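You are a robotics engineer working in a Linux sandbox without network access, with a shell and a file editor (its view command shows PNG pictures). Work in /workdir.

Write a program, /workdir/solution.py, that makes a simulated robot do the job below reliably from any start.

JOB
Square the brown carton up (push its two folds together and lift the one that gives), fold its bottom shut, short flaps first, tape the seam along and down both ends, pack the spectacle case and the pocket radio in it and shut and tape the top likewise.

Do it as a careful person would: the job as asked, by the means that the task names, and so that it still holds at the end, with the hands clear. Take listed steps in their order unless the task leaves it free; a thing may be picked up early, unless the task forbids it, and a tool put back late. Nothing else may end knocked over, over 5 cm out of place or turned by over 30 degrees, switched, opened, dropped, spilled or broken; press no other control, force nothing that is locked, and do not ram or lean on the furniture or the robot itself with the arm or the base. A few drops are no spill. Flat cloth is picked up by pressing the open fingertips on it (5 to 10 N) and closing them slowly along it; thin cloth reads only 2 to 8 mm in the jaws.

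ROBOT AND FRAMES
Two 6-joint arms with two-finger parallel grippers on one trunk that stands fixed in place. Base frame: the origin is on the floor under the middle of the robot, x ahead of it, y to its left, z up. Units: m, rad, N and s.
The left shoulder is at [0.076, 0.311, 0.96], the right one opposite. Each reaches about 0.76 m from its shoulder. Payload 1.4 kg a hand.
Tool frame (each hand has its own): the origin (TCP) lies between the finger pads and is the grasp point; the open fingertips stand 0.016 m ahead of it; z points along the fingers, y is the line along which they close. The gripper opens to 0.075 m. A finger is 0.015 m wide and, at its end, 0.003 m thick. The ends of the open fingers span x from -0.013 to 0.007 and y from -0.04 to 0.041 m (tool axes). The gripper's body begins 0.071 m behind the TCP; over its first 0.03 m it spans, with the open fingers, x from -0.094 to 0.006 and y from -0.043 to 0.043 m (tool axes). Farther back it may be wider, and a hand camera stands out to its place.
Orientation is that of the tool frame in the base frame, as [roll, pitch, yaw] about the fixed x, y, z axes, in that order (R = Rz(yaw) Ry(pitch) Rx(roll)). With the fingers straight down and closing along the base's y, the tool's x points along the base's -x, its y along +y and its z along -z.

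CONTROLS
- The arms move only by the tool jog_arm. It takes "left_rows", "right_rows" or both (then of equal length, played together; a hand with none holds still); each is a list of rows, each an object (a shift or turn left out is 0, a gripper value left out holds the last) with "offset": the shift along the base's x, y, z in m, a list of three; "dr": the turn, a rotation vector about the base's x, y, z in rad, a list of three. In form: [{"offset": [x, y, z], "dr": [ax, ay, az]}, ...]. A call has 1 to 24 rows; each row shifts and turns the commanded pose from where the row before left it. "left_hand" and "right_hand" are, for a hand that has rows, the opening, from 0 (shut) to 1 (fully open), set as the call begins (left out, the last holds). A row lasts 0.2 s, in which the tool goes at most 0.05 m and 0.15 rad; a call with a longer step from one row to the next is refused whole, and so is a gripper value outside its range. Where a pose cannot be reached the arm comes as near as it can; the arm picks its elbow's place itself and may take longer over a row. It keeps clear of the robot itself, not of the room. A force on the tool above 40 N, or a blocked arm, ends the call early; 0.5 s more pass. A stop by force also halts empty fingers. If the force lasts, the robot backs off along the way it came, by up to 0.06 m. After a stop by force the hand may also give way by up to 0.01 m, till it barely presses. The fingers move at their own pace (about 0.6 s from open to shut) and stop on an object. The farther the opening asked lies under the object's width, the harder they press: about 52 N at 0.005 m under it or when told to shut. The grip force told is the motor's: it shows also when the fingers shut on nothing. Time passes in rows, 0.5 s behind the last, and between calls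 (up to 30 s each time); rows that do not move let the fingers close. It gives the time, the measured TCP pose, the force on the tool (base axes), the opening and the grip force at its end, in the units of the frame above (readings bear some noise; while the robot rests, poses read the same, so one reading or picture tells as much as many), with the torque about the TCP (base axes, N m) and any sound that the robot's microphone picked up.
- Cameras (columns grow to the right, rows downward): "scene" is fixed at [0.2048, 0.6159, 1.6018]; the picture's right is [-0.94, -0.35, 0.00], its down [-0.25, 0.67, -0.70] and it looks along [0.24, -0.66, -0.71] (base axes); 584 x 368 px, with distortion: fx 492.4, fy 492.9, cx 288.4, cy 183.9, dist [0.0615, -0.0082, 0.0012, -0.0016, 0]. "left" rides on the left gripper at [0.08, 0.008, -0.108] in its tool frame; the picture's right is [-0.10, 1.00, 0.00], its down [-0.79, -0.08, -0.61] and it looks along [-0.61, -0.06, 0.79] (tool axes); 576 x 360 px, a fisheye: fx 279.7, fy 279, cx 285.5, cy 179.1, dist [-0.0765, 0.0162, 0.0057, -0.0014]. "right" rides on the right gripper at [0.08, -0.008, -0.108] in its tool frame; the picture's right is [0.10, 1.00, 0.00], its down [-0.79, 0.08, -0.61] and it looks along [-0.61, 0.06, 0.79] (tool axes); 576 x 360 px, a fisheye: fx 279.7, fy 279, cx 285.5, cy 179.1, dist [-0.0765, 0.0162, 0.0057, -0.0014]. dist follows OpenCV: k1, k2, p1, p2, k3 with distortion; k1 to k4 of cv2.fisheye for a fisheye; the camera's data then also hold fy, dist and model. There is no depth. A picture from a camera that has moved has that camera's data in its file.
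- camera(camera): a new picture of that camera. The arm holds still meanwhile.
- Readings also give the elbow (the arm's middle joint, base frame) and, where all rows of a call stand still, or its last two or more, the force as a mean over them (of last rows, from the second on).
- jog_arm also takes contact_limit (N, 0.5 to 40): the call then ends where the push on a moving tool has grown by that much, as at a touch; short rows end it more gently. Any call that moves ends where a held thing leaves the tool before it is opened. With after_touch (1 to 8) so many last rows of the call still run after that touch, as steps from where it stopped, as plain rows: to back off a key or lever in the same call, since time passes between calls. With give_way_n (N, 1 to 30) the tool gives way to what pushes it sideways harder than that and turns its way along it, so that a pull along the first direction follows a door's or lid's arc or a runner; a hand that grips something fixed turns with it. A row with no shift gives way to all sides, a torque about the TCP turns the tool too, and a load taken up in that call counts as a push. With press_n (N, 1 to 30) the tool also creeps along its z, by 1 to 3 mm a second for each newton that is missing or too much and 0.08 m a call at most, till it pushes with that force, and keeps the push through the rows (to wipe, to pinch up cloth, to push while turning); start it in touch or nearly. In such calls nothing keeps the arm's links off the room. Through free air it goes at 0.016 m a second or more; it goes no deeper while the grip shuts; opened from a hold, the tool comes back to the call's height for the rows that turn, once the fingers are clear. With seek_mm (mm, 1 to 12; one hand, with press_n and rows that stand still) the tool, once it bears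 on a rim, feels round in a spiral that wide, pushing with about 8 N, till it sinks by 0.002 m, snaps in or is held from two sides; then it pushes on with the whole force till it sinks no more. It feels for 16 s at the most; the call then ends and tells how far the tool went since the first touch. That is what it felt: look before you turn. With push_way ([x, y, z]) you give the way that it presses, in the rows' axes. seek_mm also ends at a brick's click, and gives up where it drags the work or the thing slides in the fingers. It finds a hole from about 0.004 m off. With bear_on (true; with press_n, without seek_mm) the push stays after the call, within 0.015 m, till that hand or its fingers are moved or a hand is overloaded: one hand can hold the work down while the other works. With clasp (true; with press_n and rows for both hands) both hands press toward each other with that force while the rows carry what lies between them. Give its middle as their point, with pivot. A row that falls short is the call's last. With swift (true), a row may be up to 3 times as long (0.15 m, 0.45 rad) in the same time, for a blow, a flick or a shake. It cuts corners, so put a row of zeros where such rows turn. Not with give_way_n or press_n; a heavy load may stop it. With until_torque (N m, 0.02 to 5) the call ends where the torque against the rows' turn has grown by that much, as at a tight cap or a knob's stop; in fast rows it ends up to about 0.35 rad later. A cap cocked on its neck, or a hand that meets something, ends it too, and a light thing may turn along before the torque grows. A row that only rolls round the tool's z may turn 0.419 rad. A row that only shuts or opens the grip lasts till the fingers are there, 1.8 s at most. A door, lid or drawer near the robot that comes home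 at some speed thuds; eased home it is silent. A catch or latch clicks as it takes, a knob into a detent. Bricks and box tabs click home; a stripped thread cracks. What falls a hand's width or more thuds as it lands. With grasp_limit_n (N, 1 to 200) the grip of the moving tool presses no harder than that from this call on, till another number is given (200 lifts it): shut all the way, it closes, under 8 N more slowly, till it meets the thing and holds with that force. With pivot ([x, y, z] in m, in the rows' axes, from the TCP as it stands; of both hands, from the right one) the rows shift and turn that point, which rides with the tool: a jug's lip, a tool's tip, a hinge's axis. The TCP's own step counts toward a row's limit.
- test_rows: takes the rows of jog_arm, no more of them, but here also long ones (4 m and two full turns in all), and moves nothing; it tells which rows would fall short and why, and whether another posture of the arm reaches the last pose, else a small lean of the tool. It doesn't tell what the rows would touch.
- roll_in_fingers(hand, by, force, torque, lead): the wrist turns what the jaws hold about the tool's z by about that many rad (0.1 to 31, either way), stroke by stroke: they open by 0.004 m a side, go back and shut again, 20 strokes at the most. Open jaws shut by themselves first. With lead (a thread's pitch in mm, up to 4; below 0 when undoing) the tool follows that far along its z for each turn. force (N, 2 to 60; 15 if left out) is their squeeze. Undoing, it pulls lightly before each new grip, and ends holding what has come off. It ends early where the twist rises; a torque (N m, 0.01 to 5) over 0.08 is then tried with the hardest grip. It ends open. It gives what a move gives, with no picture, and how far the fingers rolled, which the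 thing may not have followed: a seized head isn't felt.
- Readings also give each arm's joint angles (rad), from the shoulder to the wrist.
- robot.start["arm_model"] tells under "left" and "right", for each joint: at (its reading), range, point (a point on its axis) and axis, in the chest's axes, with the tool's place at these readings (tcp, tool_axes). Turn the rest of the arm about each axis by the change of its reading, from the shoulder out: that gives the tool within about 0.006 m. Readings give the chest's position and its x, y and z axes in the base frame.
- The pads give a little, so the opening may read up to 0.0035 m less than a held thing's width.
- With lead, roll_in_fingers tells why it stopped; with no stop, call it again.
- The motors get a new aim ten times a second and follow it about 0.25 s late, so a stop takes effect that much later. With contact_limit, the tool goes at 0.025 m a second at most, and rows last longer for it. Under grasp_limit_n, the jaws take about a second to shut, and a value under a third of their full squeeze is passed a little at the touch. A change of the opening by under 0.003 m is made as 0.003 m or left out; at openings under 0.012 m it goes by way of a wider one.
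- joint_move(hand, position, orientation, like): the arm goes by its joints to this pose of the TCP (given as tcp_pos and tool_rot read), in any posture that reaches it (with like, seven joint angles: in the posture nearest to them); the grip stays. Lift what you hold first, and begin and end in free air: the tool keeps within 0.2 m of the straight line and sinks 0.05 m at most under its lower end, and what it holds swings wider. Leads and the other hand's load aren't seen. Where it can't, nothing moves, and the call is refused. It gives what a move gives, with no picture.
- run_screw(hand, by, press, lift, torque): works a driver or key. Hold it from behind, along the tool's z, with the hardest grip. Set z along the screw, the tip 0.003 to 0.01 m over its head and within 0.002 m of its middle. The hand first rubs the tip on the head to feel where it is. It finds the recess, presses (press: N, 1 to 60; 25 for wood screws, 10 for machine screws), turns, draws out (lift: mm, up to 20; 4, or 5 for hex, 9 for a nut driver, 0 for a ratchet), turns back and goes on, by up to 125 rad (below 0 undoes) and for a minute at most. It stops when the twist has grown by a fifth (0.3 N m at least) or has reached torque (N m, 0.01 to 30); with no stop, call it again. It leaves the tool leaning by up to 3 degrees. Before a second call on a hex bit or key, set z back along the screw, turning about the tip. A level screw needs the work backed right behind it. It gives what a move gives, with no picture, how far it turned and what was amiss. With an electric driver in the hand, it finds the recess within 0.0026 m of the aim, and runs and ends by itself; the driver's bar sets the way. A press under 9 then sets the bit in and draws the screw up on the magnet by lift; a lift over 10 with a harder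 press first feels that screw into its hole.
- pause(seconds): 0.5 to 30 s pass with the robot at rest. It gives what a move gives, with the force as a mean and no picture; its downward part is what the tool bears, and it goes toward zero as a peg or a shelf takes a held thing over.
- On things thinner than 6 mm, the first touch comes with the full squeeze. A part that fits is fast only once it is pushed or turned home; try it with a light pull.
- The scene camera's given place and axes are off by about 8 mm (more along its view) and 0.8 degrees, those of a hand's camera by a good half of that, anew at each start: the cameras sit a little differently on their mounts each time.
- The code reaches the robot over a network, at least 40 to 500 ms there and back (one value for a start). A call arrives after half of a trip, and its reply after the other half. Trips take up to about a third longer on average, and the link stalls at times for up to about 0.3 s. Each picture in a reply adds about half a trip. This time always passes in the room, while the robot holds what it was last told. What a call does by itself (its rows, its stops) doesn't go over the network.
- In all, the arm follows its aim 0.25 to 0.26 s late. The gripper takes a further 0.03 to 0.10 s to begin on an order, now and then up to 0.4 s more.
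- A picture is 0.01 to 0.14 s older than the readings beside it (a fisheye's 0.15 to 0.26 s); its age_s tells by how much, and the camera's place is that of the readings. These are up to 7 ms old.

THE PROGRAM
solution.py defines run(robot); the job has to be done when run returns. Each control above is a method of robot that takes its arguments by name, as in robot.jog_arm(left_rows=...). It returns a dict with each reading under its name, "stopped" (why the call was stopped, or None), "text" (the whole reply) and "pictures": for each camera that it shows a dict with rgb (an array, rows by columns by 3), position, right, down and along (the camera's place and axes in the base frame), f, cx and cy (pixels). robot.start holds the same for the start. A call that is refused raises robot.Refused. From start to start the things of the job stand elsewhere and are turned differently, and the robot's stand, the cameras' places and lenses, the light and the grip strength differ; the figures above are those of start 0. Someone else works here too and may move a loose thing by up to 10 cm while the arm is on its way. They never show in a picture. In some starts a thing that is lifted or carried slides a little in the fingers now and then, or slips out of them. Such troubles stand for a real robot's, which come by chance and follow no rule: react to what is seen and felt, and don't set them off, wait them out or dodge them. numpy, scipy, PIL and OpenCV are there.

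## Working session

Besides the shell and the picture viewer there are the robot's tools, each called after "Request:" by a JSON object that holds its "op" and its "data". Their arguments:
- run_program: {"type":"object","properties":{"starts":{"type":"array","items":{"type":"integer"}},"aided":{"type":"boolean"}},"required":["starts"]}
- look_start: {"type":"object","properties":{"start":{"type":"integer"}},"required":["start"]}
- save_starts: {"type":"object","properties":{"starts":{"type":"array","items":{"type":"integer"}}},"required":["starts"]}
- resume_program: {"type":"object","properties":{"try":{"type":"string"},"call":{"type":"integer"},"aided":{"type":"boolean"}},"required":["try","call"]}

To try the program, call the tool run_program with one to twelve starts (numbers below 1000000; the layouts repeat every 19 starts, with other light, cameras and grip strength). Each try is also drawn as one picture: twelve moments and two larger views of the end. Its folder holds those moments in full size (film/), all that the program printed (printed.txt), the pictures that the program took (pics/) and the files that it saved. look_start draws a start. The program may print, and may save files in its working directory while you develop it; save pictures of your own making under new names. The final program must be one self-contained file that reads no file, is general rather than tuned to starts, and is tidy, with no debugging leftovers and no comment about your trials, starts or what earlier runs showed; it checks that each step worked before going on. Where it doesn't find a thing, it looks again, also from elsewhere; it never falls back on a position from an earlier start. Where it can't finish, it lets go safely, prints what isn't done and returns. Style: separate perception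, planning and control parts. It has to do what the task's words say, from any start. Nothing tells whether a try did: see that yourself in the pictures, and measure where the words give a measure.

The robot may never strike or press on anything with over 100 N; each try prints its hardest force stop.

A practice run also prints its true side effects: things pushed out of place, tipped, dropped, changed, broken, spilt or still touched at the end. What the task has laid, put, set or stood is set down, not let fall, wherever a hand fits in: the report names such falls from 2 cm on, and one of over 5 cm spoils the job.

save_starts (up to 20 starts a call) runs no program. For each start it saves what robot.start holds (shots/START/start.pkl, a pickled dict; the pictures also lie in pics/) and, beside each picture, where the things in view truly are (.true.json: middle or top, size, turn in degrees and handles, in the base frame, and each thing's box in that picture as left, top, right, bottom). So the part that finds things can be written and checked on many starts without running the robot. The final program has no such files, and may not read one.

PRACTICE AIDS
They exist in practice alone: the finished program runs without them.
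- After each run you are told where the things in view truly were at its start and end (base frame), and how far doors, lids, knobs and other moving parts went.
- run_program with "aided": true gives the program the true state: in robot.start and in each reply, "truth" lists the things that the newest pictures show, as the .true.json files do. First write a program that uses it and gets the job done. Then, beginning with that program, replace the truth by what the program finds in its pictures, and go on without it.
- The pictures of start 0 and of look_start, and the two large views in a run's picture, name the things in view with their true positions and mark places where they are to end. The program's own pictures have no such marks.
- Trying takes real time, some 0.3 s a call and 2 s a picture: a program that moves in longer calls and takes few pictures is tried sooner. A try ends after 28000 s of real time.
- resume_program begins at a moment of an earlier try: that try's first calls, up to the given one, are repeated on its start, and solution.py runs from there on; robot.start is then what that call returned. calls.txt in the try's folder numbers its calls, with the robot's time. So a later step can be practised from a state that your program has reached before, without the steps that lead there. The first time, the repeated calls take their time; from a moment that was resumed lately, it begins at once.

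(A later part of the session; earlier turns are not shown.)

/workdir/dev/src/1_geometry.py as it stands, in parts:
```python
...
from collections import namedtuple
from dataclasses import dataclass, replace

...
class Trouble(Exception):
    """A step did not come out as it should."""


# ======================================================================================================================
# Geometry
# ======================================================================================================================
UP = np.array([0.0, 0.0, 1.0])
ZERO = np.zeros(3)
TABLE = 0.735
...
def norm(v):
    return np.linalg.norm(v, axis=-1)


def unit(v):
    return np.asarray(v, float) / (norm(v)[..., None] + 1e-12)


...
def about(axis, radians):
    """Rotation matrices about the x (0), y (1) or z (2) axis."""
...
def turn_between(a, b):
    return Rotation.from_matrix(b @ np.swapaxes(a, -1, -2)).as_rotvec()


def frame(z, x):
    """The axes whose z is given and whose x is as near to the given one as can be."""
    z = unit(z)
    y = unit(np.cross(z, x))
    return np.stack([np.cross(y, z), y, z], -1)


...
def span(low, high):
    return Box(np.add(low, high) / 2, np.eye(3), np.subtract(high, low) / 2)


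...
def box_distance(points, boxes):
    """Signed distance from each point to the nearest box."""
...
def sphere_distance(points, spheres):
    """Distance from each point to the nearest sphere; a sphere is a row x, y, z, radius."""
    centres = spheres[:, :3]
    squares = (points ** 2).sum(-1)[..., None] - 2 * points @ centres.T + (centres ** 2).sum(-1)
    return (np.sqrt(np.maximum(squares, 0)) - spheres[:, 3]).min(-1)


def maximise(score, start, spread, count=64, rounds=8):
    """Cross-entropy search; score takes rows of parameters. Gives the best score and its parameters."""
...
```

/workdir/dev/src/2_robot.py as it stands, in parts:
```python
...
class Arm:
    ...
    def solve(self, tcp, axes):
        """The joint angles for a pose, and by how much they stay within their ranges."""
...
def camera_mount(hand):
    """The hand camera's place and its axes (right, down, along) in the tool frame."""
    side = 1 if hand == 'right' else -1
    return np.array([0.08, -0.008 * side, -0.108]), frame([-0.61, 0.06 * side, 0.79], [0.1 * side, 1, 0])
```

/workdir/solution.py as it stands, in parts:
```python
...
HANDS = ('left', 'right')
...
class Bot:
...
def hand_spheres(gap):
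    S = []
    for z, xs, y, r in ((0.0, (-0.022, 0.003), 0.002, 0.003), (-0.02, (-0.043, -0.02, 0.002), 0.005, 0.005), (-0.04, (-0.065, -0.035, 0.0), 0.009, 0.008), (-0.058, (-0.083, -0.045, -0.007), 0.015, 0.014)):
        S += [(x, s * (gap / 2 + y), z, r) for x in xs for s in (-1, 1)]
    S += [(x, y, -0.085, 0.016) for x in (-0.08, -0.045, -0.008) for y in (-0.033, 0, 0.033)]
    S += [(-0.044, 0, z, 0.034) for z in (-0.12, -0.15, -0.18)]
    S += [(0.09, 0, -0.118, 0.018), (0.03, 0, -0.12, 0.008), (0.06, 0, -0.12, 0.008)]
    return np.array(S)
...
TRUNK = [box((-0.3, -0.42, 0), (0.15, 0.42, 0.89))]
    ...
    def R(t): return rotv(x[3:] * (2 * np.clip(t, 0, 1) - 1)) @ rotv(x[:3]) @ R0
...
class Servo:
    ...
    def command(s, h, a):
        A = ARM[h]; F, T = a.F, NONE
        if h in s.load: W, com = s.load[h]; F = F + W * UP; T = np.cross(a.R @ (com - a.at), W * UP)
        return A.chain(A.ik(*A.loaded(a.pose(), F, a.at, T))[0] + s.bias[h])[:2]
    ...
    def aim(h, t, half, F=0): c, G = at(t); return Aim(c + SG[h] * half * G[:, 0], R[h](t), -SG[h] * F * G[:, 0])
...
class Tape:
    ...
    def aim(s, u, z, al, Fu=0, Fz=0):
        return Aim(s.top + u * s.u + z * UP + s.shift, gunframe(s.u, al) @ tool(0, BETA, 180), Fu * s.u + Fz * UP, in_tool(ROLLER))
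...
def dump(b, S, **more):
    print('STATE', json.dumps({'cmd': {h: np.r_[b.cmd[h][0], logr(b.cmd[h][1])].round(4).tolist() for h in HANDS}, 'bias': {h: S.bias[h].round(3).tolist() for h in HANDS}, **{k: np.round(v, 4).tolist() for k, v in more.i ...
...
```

View /workdir/pics/a.png

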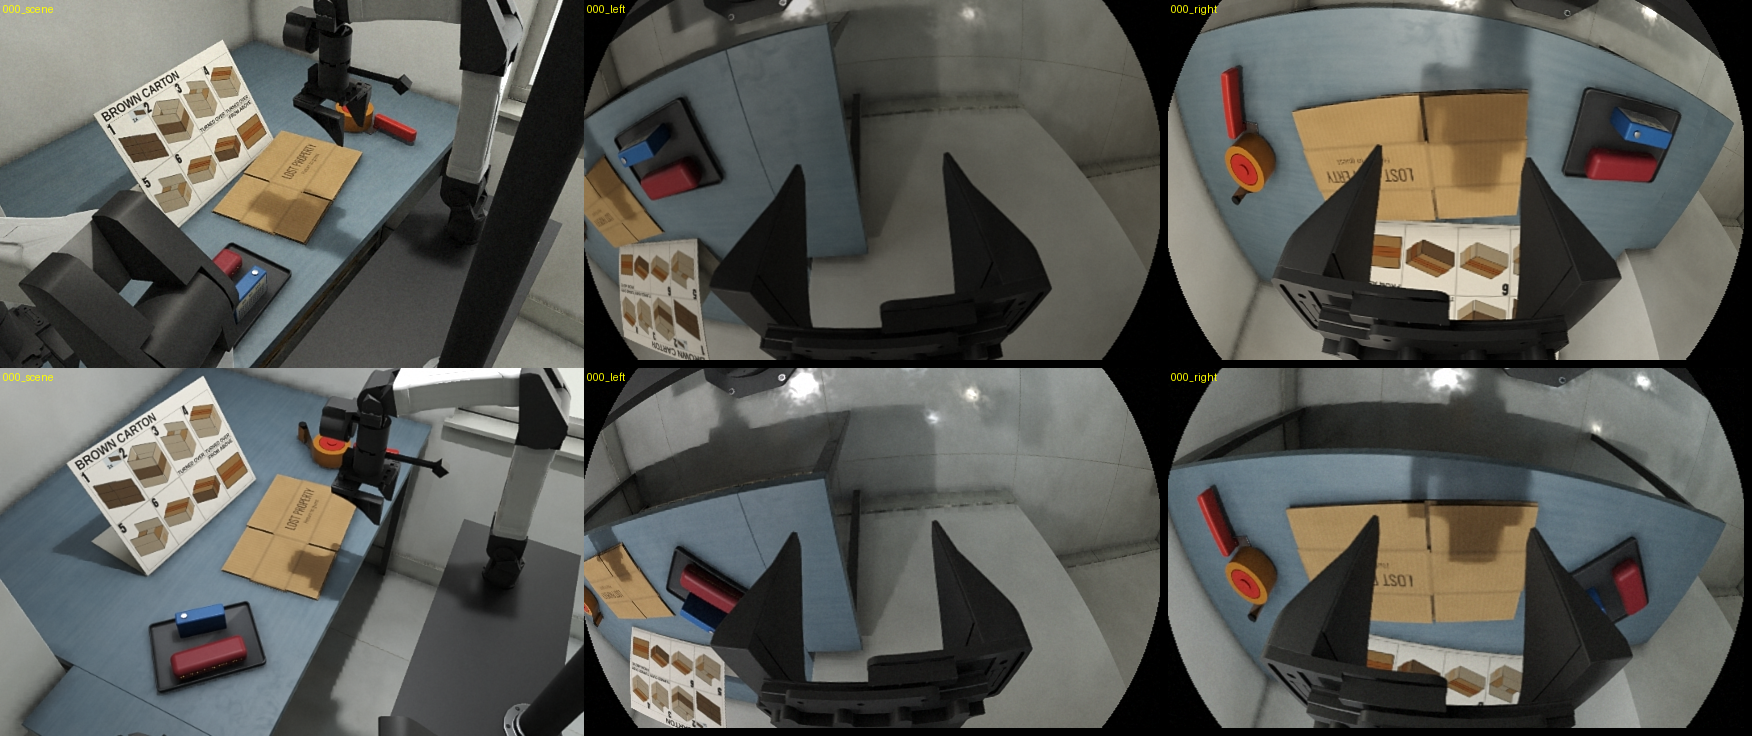

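```bash
cd /workdir/dev; cat > src/5_planning.py <<'E'
# ======================================================================================================================
# Planning
# ======================================================================================================================
@dataclass(frozen=True, eq=False)
class Aim:
    """The tool's point `at` (in its own frame) is to be at `point`, pushing with `force`."""
    point: np.ndarray
    axes: np.ndarray
    force: np.ndarray = field(default_factory=ZERO.copy)
    at: np.ndarray = field(default_factory=TIP.copy)

    def pose(self):
        return self.point - self.axes @ self.at, self.axes

    def moved(self, shift, force=ZERO):
        return Aim(self.point + shift, self.axes, force, self.at)


def room(spheres, boxes, other=None):
    """The free distance round each sphere: to the table, the trunk, the boxes and the other arm's spheres."""
    centres = spheres[..., :3]
    free = np.minimum(centres[..., 2] - TABLE, box_distance(centres, boxes + [TRUNK]))
    if other is not None:
        free = np.minimum(free, sphere_distance(centres, other) - np.minimum(1.5 * spheres[..., 3], 0.025))
    return free - spheres[..., 3]


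def route(arm, start, goal, shape, boxes, other):
    """Joint angles to pass through on the way to the goal, or None. Near its ends the way may be as tight as they."""
    levers = np.array([0.45, 0.45, 0.35, 0.2, 0.2, 0.08])
    steps = np.linspace(0, 1, 17)[:, None]
    rng = np.random.default_rng(0)

    def far(a, b):
        return norm((a - b) * levers)

    def free(q):
        return room(arm.spheres(q, shape), boxes, other).min(-1)

    at_start, at_goal = free(start) - 0.002, free(goal) - 0.002

    def clear(q):
        need = np.minimum(0.03, np.minimum(at_start + 0.15 * far(q, start), at_goal + 0.15 * far(q, goal)))
        return (free(q) >= need) & (arm.solve(*arm.pose(q))[1] > 0)

    def joined(a, b):
        return clear(a[..., None, :] + (b - a)[..., None, :] * steps[1:-1]).all(-1)

    if joined(start, goal):
        return [goal]
    firsts = seconds = np.empty((0, 6))
    for spread in (0.2, 0.35, 0.5, 0.6, 0.8, 0.8):
        vias = start + (goal - start) * rng.random((200, 1)) + spread * rng.normal(size=(200, 6))
        vias = np.clip(vias, arm.LOW + 0.1, arm.HIGH - 0.1)
        vias = vias[clear(vias)]
        out, home = joined(start, vias), joined(goal, vias)
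        if (out & home).any():
            vias = vias[out & home]
            return [vias[np.argmin(far(vias, start) + far(vias, goal))], goal]
        firsts, seconds = np.vstack([firsts, vias[out]]), np.vstack([seconds, vias[home]])
        if len(firsts) and len(seconds):
            length = far(firsts, start)[:, None] + far(firsts[:, None], seconds) + far(seconds, goal)
            i, j = np.unravel_index(np.argsort(length, axis=None)[:120], length.shape)
            good = np.flatnonzero(joined(firsts[i], seconds[j]))
            if len(good):
                return [firsts[i[good[0]]], seconds[j[good[0]]], goal]
    return None


def viewpoint(hand, target, wanted, boxes, other):
    """An aim from which the hand's camera has the target in the free part of its picture, near the wanted place."""
    arm, place, shape = ARMS[hand], camera_mount(hand)[0], hand_spheres(OPEN)

    def poses(p):
        eye = wanted + p[:, :3]
        sight = unit(target - eye)
        axes = frame(sight, unit(arm.base - target) * [1, 1, 0] - 0.5 * UP) @ about(2, p[:, 3]) @ about(1, 0.3 + p[:, 4])
        return eye - axes @ place, axes

    def score(p):
        q, margin = arm.solve(*poses(p))
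        ease = np.minimum(margin / 0.2, room(arm.spheres(q, shape), boxes, other).min(-1) / 0.045)
        return np.minimum(ease, 1) - 2 * norm(p[:, :3]) - 0.05 * np.abs(p[:, 3]) - 6 * p[:, 4] ** 2

    tcp, axes = poses(maximise(score, np.zeros(5), [0.05, 0.05, 0.05, 0.5, 0.06])[1][None])
    return Aim(tcp[0], axes[0], at=ZERO)


E
cat > src/6_control.py <<'E'
# ======================================================================================================================
# Control
# ======================================================================================================================
class Arms:
    """Drives the soft arms. Their commands lead the aims by what the wanted force, the load and friction take."""
    MOST_BIAS = np.array([0.04, 0.04, 0.04, 0.1, 0.1, 0.1])

    def __init__(self, robot):
        self.robot, self.reading = robot, robot.start
        self.command = {hand: self.pose(hand) for hand in HANDS}
        self.aim = {hand: Aim(*self.pose(hand), at=ZERO) for hand in HANDS}
        self.bias = {hand: np.zeros(6) for hand in HANDS}
        self.load = {hand: None for hand in HANDS}
        self.sounds = ''

    def pose(self, hand):
        axes = Rotation.from_euler('xyz', self.reading[hand + '_tool_rot']).as_matrix()
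        return np.array(self.reading[hand + '_tcp_pos']), axes

    def point(self, hand, at=TIP):
        tcp, axes = self.pose(hand)
        return tcp + axes @ at

    def joints(self, hand):
        return ARMS[hand].solve(*self.pose(hand))[0]

    def gap(self, hand):
        return self.reading[hand + '_finger_gap']

    def shape(self, hand, gap=0.0):
        """Spheres round the hand and what it carries, in the tool frame."""
        shape = hand_spheres(max(gap, self.gap(hand)))
        return np.vstack([shape, self.load[hand].spheres]) if self.load[hand] else shape

    def spheres(self, hand):
        return ARMS[hand].spheres(self.joints(hand), self.shape(hand))

    def call(self, control, **arguments):
        reply = getattr(self.robot, control)(**arguments)
        if 'left_tcp_pos' in reply:
            self.reading = reply
        self.sounds += str(reply.get('heard', ''))
        return reply

    def wait(self, seconds):
        self.call('pause', seconds=seconds)

    def follow(self, paths, step, **options):
        """Takes the commands of the hands through their lists of poses, in rows of at most `step`."""
        rows = {hand: [] for hand in paths}
        last = {hand: self.command[hand] for hand in paths}
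        for poses in zip(*paths.values()):
            moves = [(tcp - last[hand][0], turn_between(last[hand][1], axes)) for hand, (tcp, axes) in zip(paths, poses)]
            count = int(max(max(norm(shift) / step, norm(turn) / 0.145) for shift, turn in moves)) + 1
            for hand, (shift, turn) in zip(paths, moves):
                rows[hand] += [{'offset': (shift / count).tolist(), 'dr': (turn / count).tolist()}] * count
            last = dict(zip(paths, poses))
        for first in range(0, max(map(len, rows.values())), 24):
            reply = self.call('jog_arm', **{hand + '_rows': rows[hand][first:first + 24] for hand in rows}, **options)
            if reply['stopped'] or any('out of reach' in key for key in reply):
                for hand in HANDS if reply['stopped'] else paths:
                    self.command[hand] = self.pose(hand)
                raise Halted(reply['stopped'] or 'a pose was out of reach')
        self.command.update(last)

    def lead(self, hand, aim):
        """The command that brings the tool to an aim."""
        arm, load = ARMS[hand], self.load[hand]
        q = arm.solve(*aim.pose())[0]
        ahead = self.bias[hand] + arm.lead(q, aim.at, aim.force)
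        if load:
            ahead = ahead + arm.lead(q, load.centre, load.weight * UP)
        return arm.pose(np.clip(q + ahead, arm.LOW + 0.01, arm.HIGH - 0.01))

    def send(self, aims, step=0.02, **options):
        """Moves each hand through its list of aims. Gives how far each is off its last aim."""
        self.aim.update({hand: path[-1] for hand, path in aims.items()})
        self.follow({hand: [self.lead(hand, aim) for aim in path] for hand, path in aims.items()}, step, **options)
        return {hand: self.point(hand, path[-1].at) - path[-1].point for hand, path in aims.items()}

    def learn(self, hand, excused=ZERO):
        """Takes most of the hand's error into its commands, but for the part that is due to what it touches."""
        wanted = ARMS[hand].solve(*self.aim[hand].moved(excused).pose())[0]
        self.bias[hand] = np.clip(self.bias[hand] + 0.7 * (wanted - self.joints(hand)), -self.MOST_BIAS, self.MOST_BIAS)

    def track(self, aims, step=0.02):
        errors = self.send(aims, step)
        for hand in aims:
            self.learn(hand)
        return errors

    def reach(self, aims, step=0.02, within=0.003):
        """Goes straight to one aim for each hand, in free air, and trims."""
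        for _ in range(3):
            errors = self.track({hand: [aim] * 2 for hand, aim in aims.items()}, step)
            if max(norm(error) for error in errors.values()) < within:
                break

    def grip(self, hand, gap, rows=5, **options):
        self.follow({hand: [self.command[hand]] * rows}, 0.01, **{hand + '_hand': gap / OPEN}, **options)

    def travel(self, hand, aim, boxes, gap=None):
        """Goes to an aim round the boxes and the other arm; the fingers go to `gap` on the way."""
        arm, here = ARMS[hand], self.joints(hand)
        goal, margin = arm.solve(*aim.pose())
        way = route(arm, here, goal, self.shape(hand, gap or 0.0), boxes, self.spheres(OTHER[hand]))
        if margin < 0 or way is None:
            raise Trouble(f'the {hand} hand finds no way to {aim.point.round(2)}')
        path = []
        for there in way:
            tcp, axes = arm.pose(np.linspace(here, there, 11))
            rows = max(norm(np.diff(tcp, axis=0)).max() / 0.04, norm(turn_between(axes[:-1], axes[1:])).max() / 0.125)
            path += [Aim(*arm.pose(q), at=ZERO) for q in np.linspace(here, there, int(10 * rows) + 2)[1:]]
            here = there
        self.bias[hand] = np.zeros(6)
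        self.send({hand: path[:-1] + [aim]}, 0.048, **({} if gap is None else {hand + '_hand': gap / OPEN}))


E
python - <<'E'
import re
p='/workdir/dev/src/1_geometry.py'; s=open(p).read()
s=s.replace("from dataclasses import dataclass, replace","from dataclasses import dataclass, field, replace")
s=s.replace('''    """A step did not come out as it should."""
''','''    """A step did not come out as it should."""


class Halted(Trouble):
    """The robot ended a move early."""
''')
open(p,'w').write(s)
E
cat > survey.py <<'E'
import pickle
def run(robot):
    arms = Arms(robot); data = []
    unknown = [span((0.2, -0.9, 0.7), (1.2, 0.6, 0.81)), span((0.57, -0.9, 0.7), (1.2, 0.6, 1.01))]
    def shot(*names):
        for n in names:
            r = arms.call('camera', camera=n)
            data.append({'name': n, 'picture': r['pictures'][n], 'truth': r.get('truth'), 'reading': {k: v for k, v in arms.reading.items() if k not in ('pictures', 'truth', 'text')}})
    plan = [(((0.27, 0.15, 1.15), (0.48, 0.03)), ((0.27, -0.42, 1.15), (0.48, -0.38))),
            (((0.32, 0.02, 1.02), (0.47, -0.08)), ((0.32, -0.5, 1.0), (0.5, -0.42))),
            (((0.38, 0.22, 0.98), (0.47, -0.05)), ((0.26, -0.25, 1.0), (0.48, -0.2))),
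            (((0.25, -0.02, 0.98), (0.46, -0.2)), ((0.42, -0.55, 0.98), (0.47, -0.25))),
            (((0.42, 0.12, 1.05), (0.5, 0.05)), ((0.40, -0.33, 1.05), (0.5, -0.3)))]
    for k, pair in enumerate(plan):
        for hand, (eye, t) in zip(HANDS, pair):
            try: arms.travel(hand, viewpoint(hand, np.array([*t, TABLE]), np.array(eye), unknown, arms.spheres(OTHER[hand])), unknown, gap=0.0 if k % 2 == 0 else OPEN)
            except Trouble as e: print('TROUBLE', e)
        arms.wait(0.5); shot('left', 'right')
        if k in (0, 2): shot('scene')
    pickle.dump(data, open('views.pkl', 'wb'))
E
cat > fake.py <<'E'
# dry run with a fake robot that follows its commands
import sys,glob,json,pickle,time
exec(open('/workdir/solution.py').read())
class Fake:
    Refused=Exception
    def __init__(s,n):
        s.start=pickle.load(open(f'/workdir/shots/{n}/start.pkl','rb')); s.now=dict(s.start); s.calls=0; s.rows=0
    def jog_arm(s,**kw):
        s.now=dict(s.now); s.calls+=1
        for h in ('left','right'):
            p=np.array(s.now[h+'_tcp_pos']); R=Rotation.from_euler('xyz',s.now[h+'_tool_rot'])
            for r in kw.get(h+'_rows',[]):
                assert norm(np.array(r['offset']))<=0.05 and norm(np.array(r['dr']))<=0.15
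                p=p+r['offset']; R=Rotation.from_rotvec(r['dr'])*R; s.rows+=1
            s.now[h+'_tcp_pos']=p; s.now[h+'_tool_rot']=R.as_euler('xyz')
            if h+'_hand' in kw: s.now[h+'_finger_gap']=kw[h+'_hand']*0.075
        return s.now
    def __getattr__(s,k): return lambda **kw: s.now
if __name__=='__main__':
    F=Fake(int(sys.argv[1])); t=time.time(); run(F); print(F.calls,'calls',F.rows,'rows',time.time()-t)
E
cat src/1_*.py src/2_*.py src/3_*.py src/5_*.py src/6_*.py survey.py > ../solution.py; cd /tmp && python /workdir/dev/fake.py 3 && python - <<'E'
import pickle,numpy as np
for d in pickle.load(open('/tmp/views.pkl','rb')):
    n=d['name']
    if n!='scene': print(n, np.round(d['reading'][n+'_tcp_pos'],3), np.degrees(d['reading'][n+'_tool_rot']).round(0))
E
```

```text
10 calls 85 rows 0.23156428337097168
left [0.351 0.096 1.046] [179.  17. 148.]
right [ 0.35  -0.371  1.052] [-165.    6. -136.]
left [ 0.398 -0.048  0.938] [176.  16. 139.]
right [ 0.427 -0.472  0.923] [160.  14. 171.]
left [0.425 0.103 0.931] [-163.   29.  130.]
right [ 0.371 -0.216  0.932] [-180.   23. -167.]
left [ 0.359 -0.076  0.924] [-144.   17. -172.]
right [ 0.425 -0.406  0.929] [-178.   33. -100.]
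left [0.445 0.047 0.939] [167.  -2.  98.]
right [ 0.434 -0.287  0.957] [-166.    1. -123.]
```

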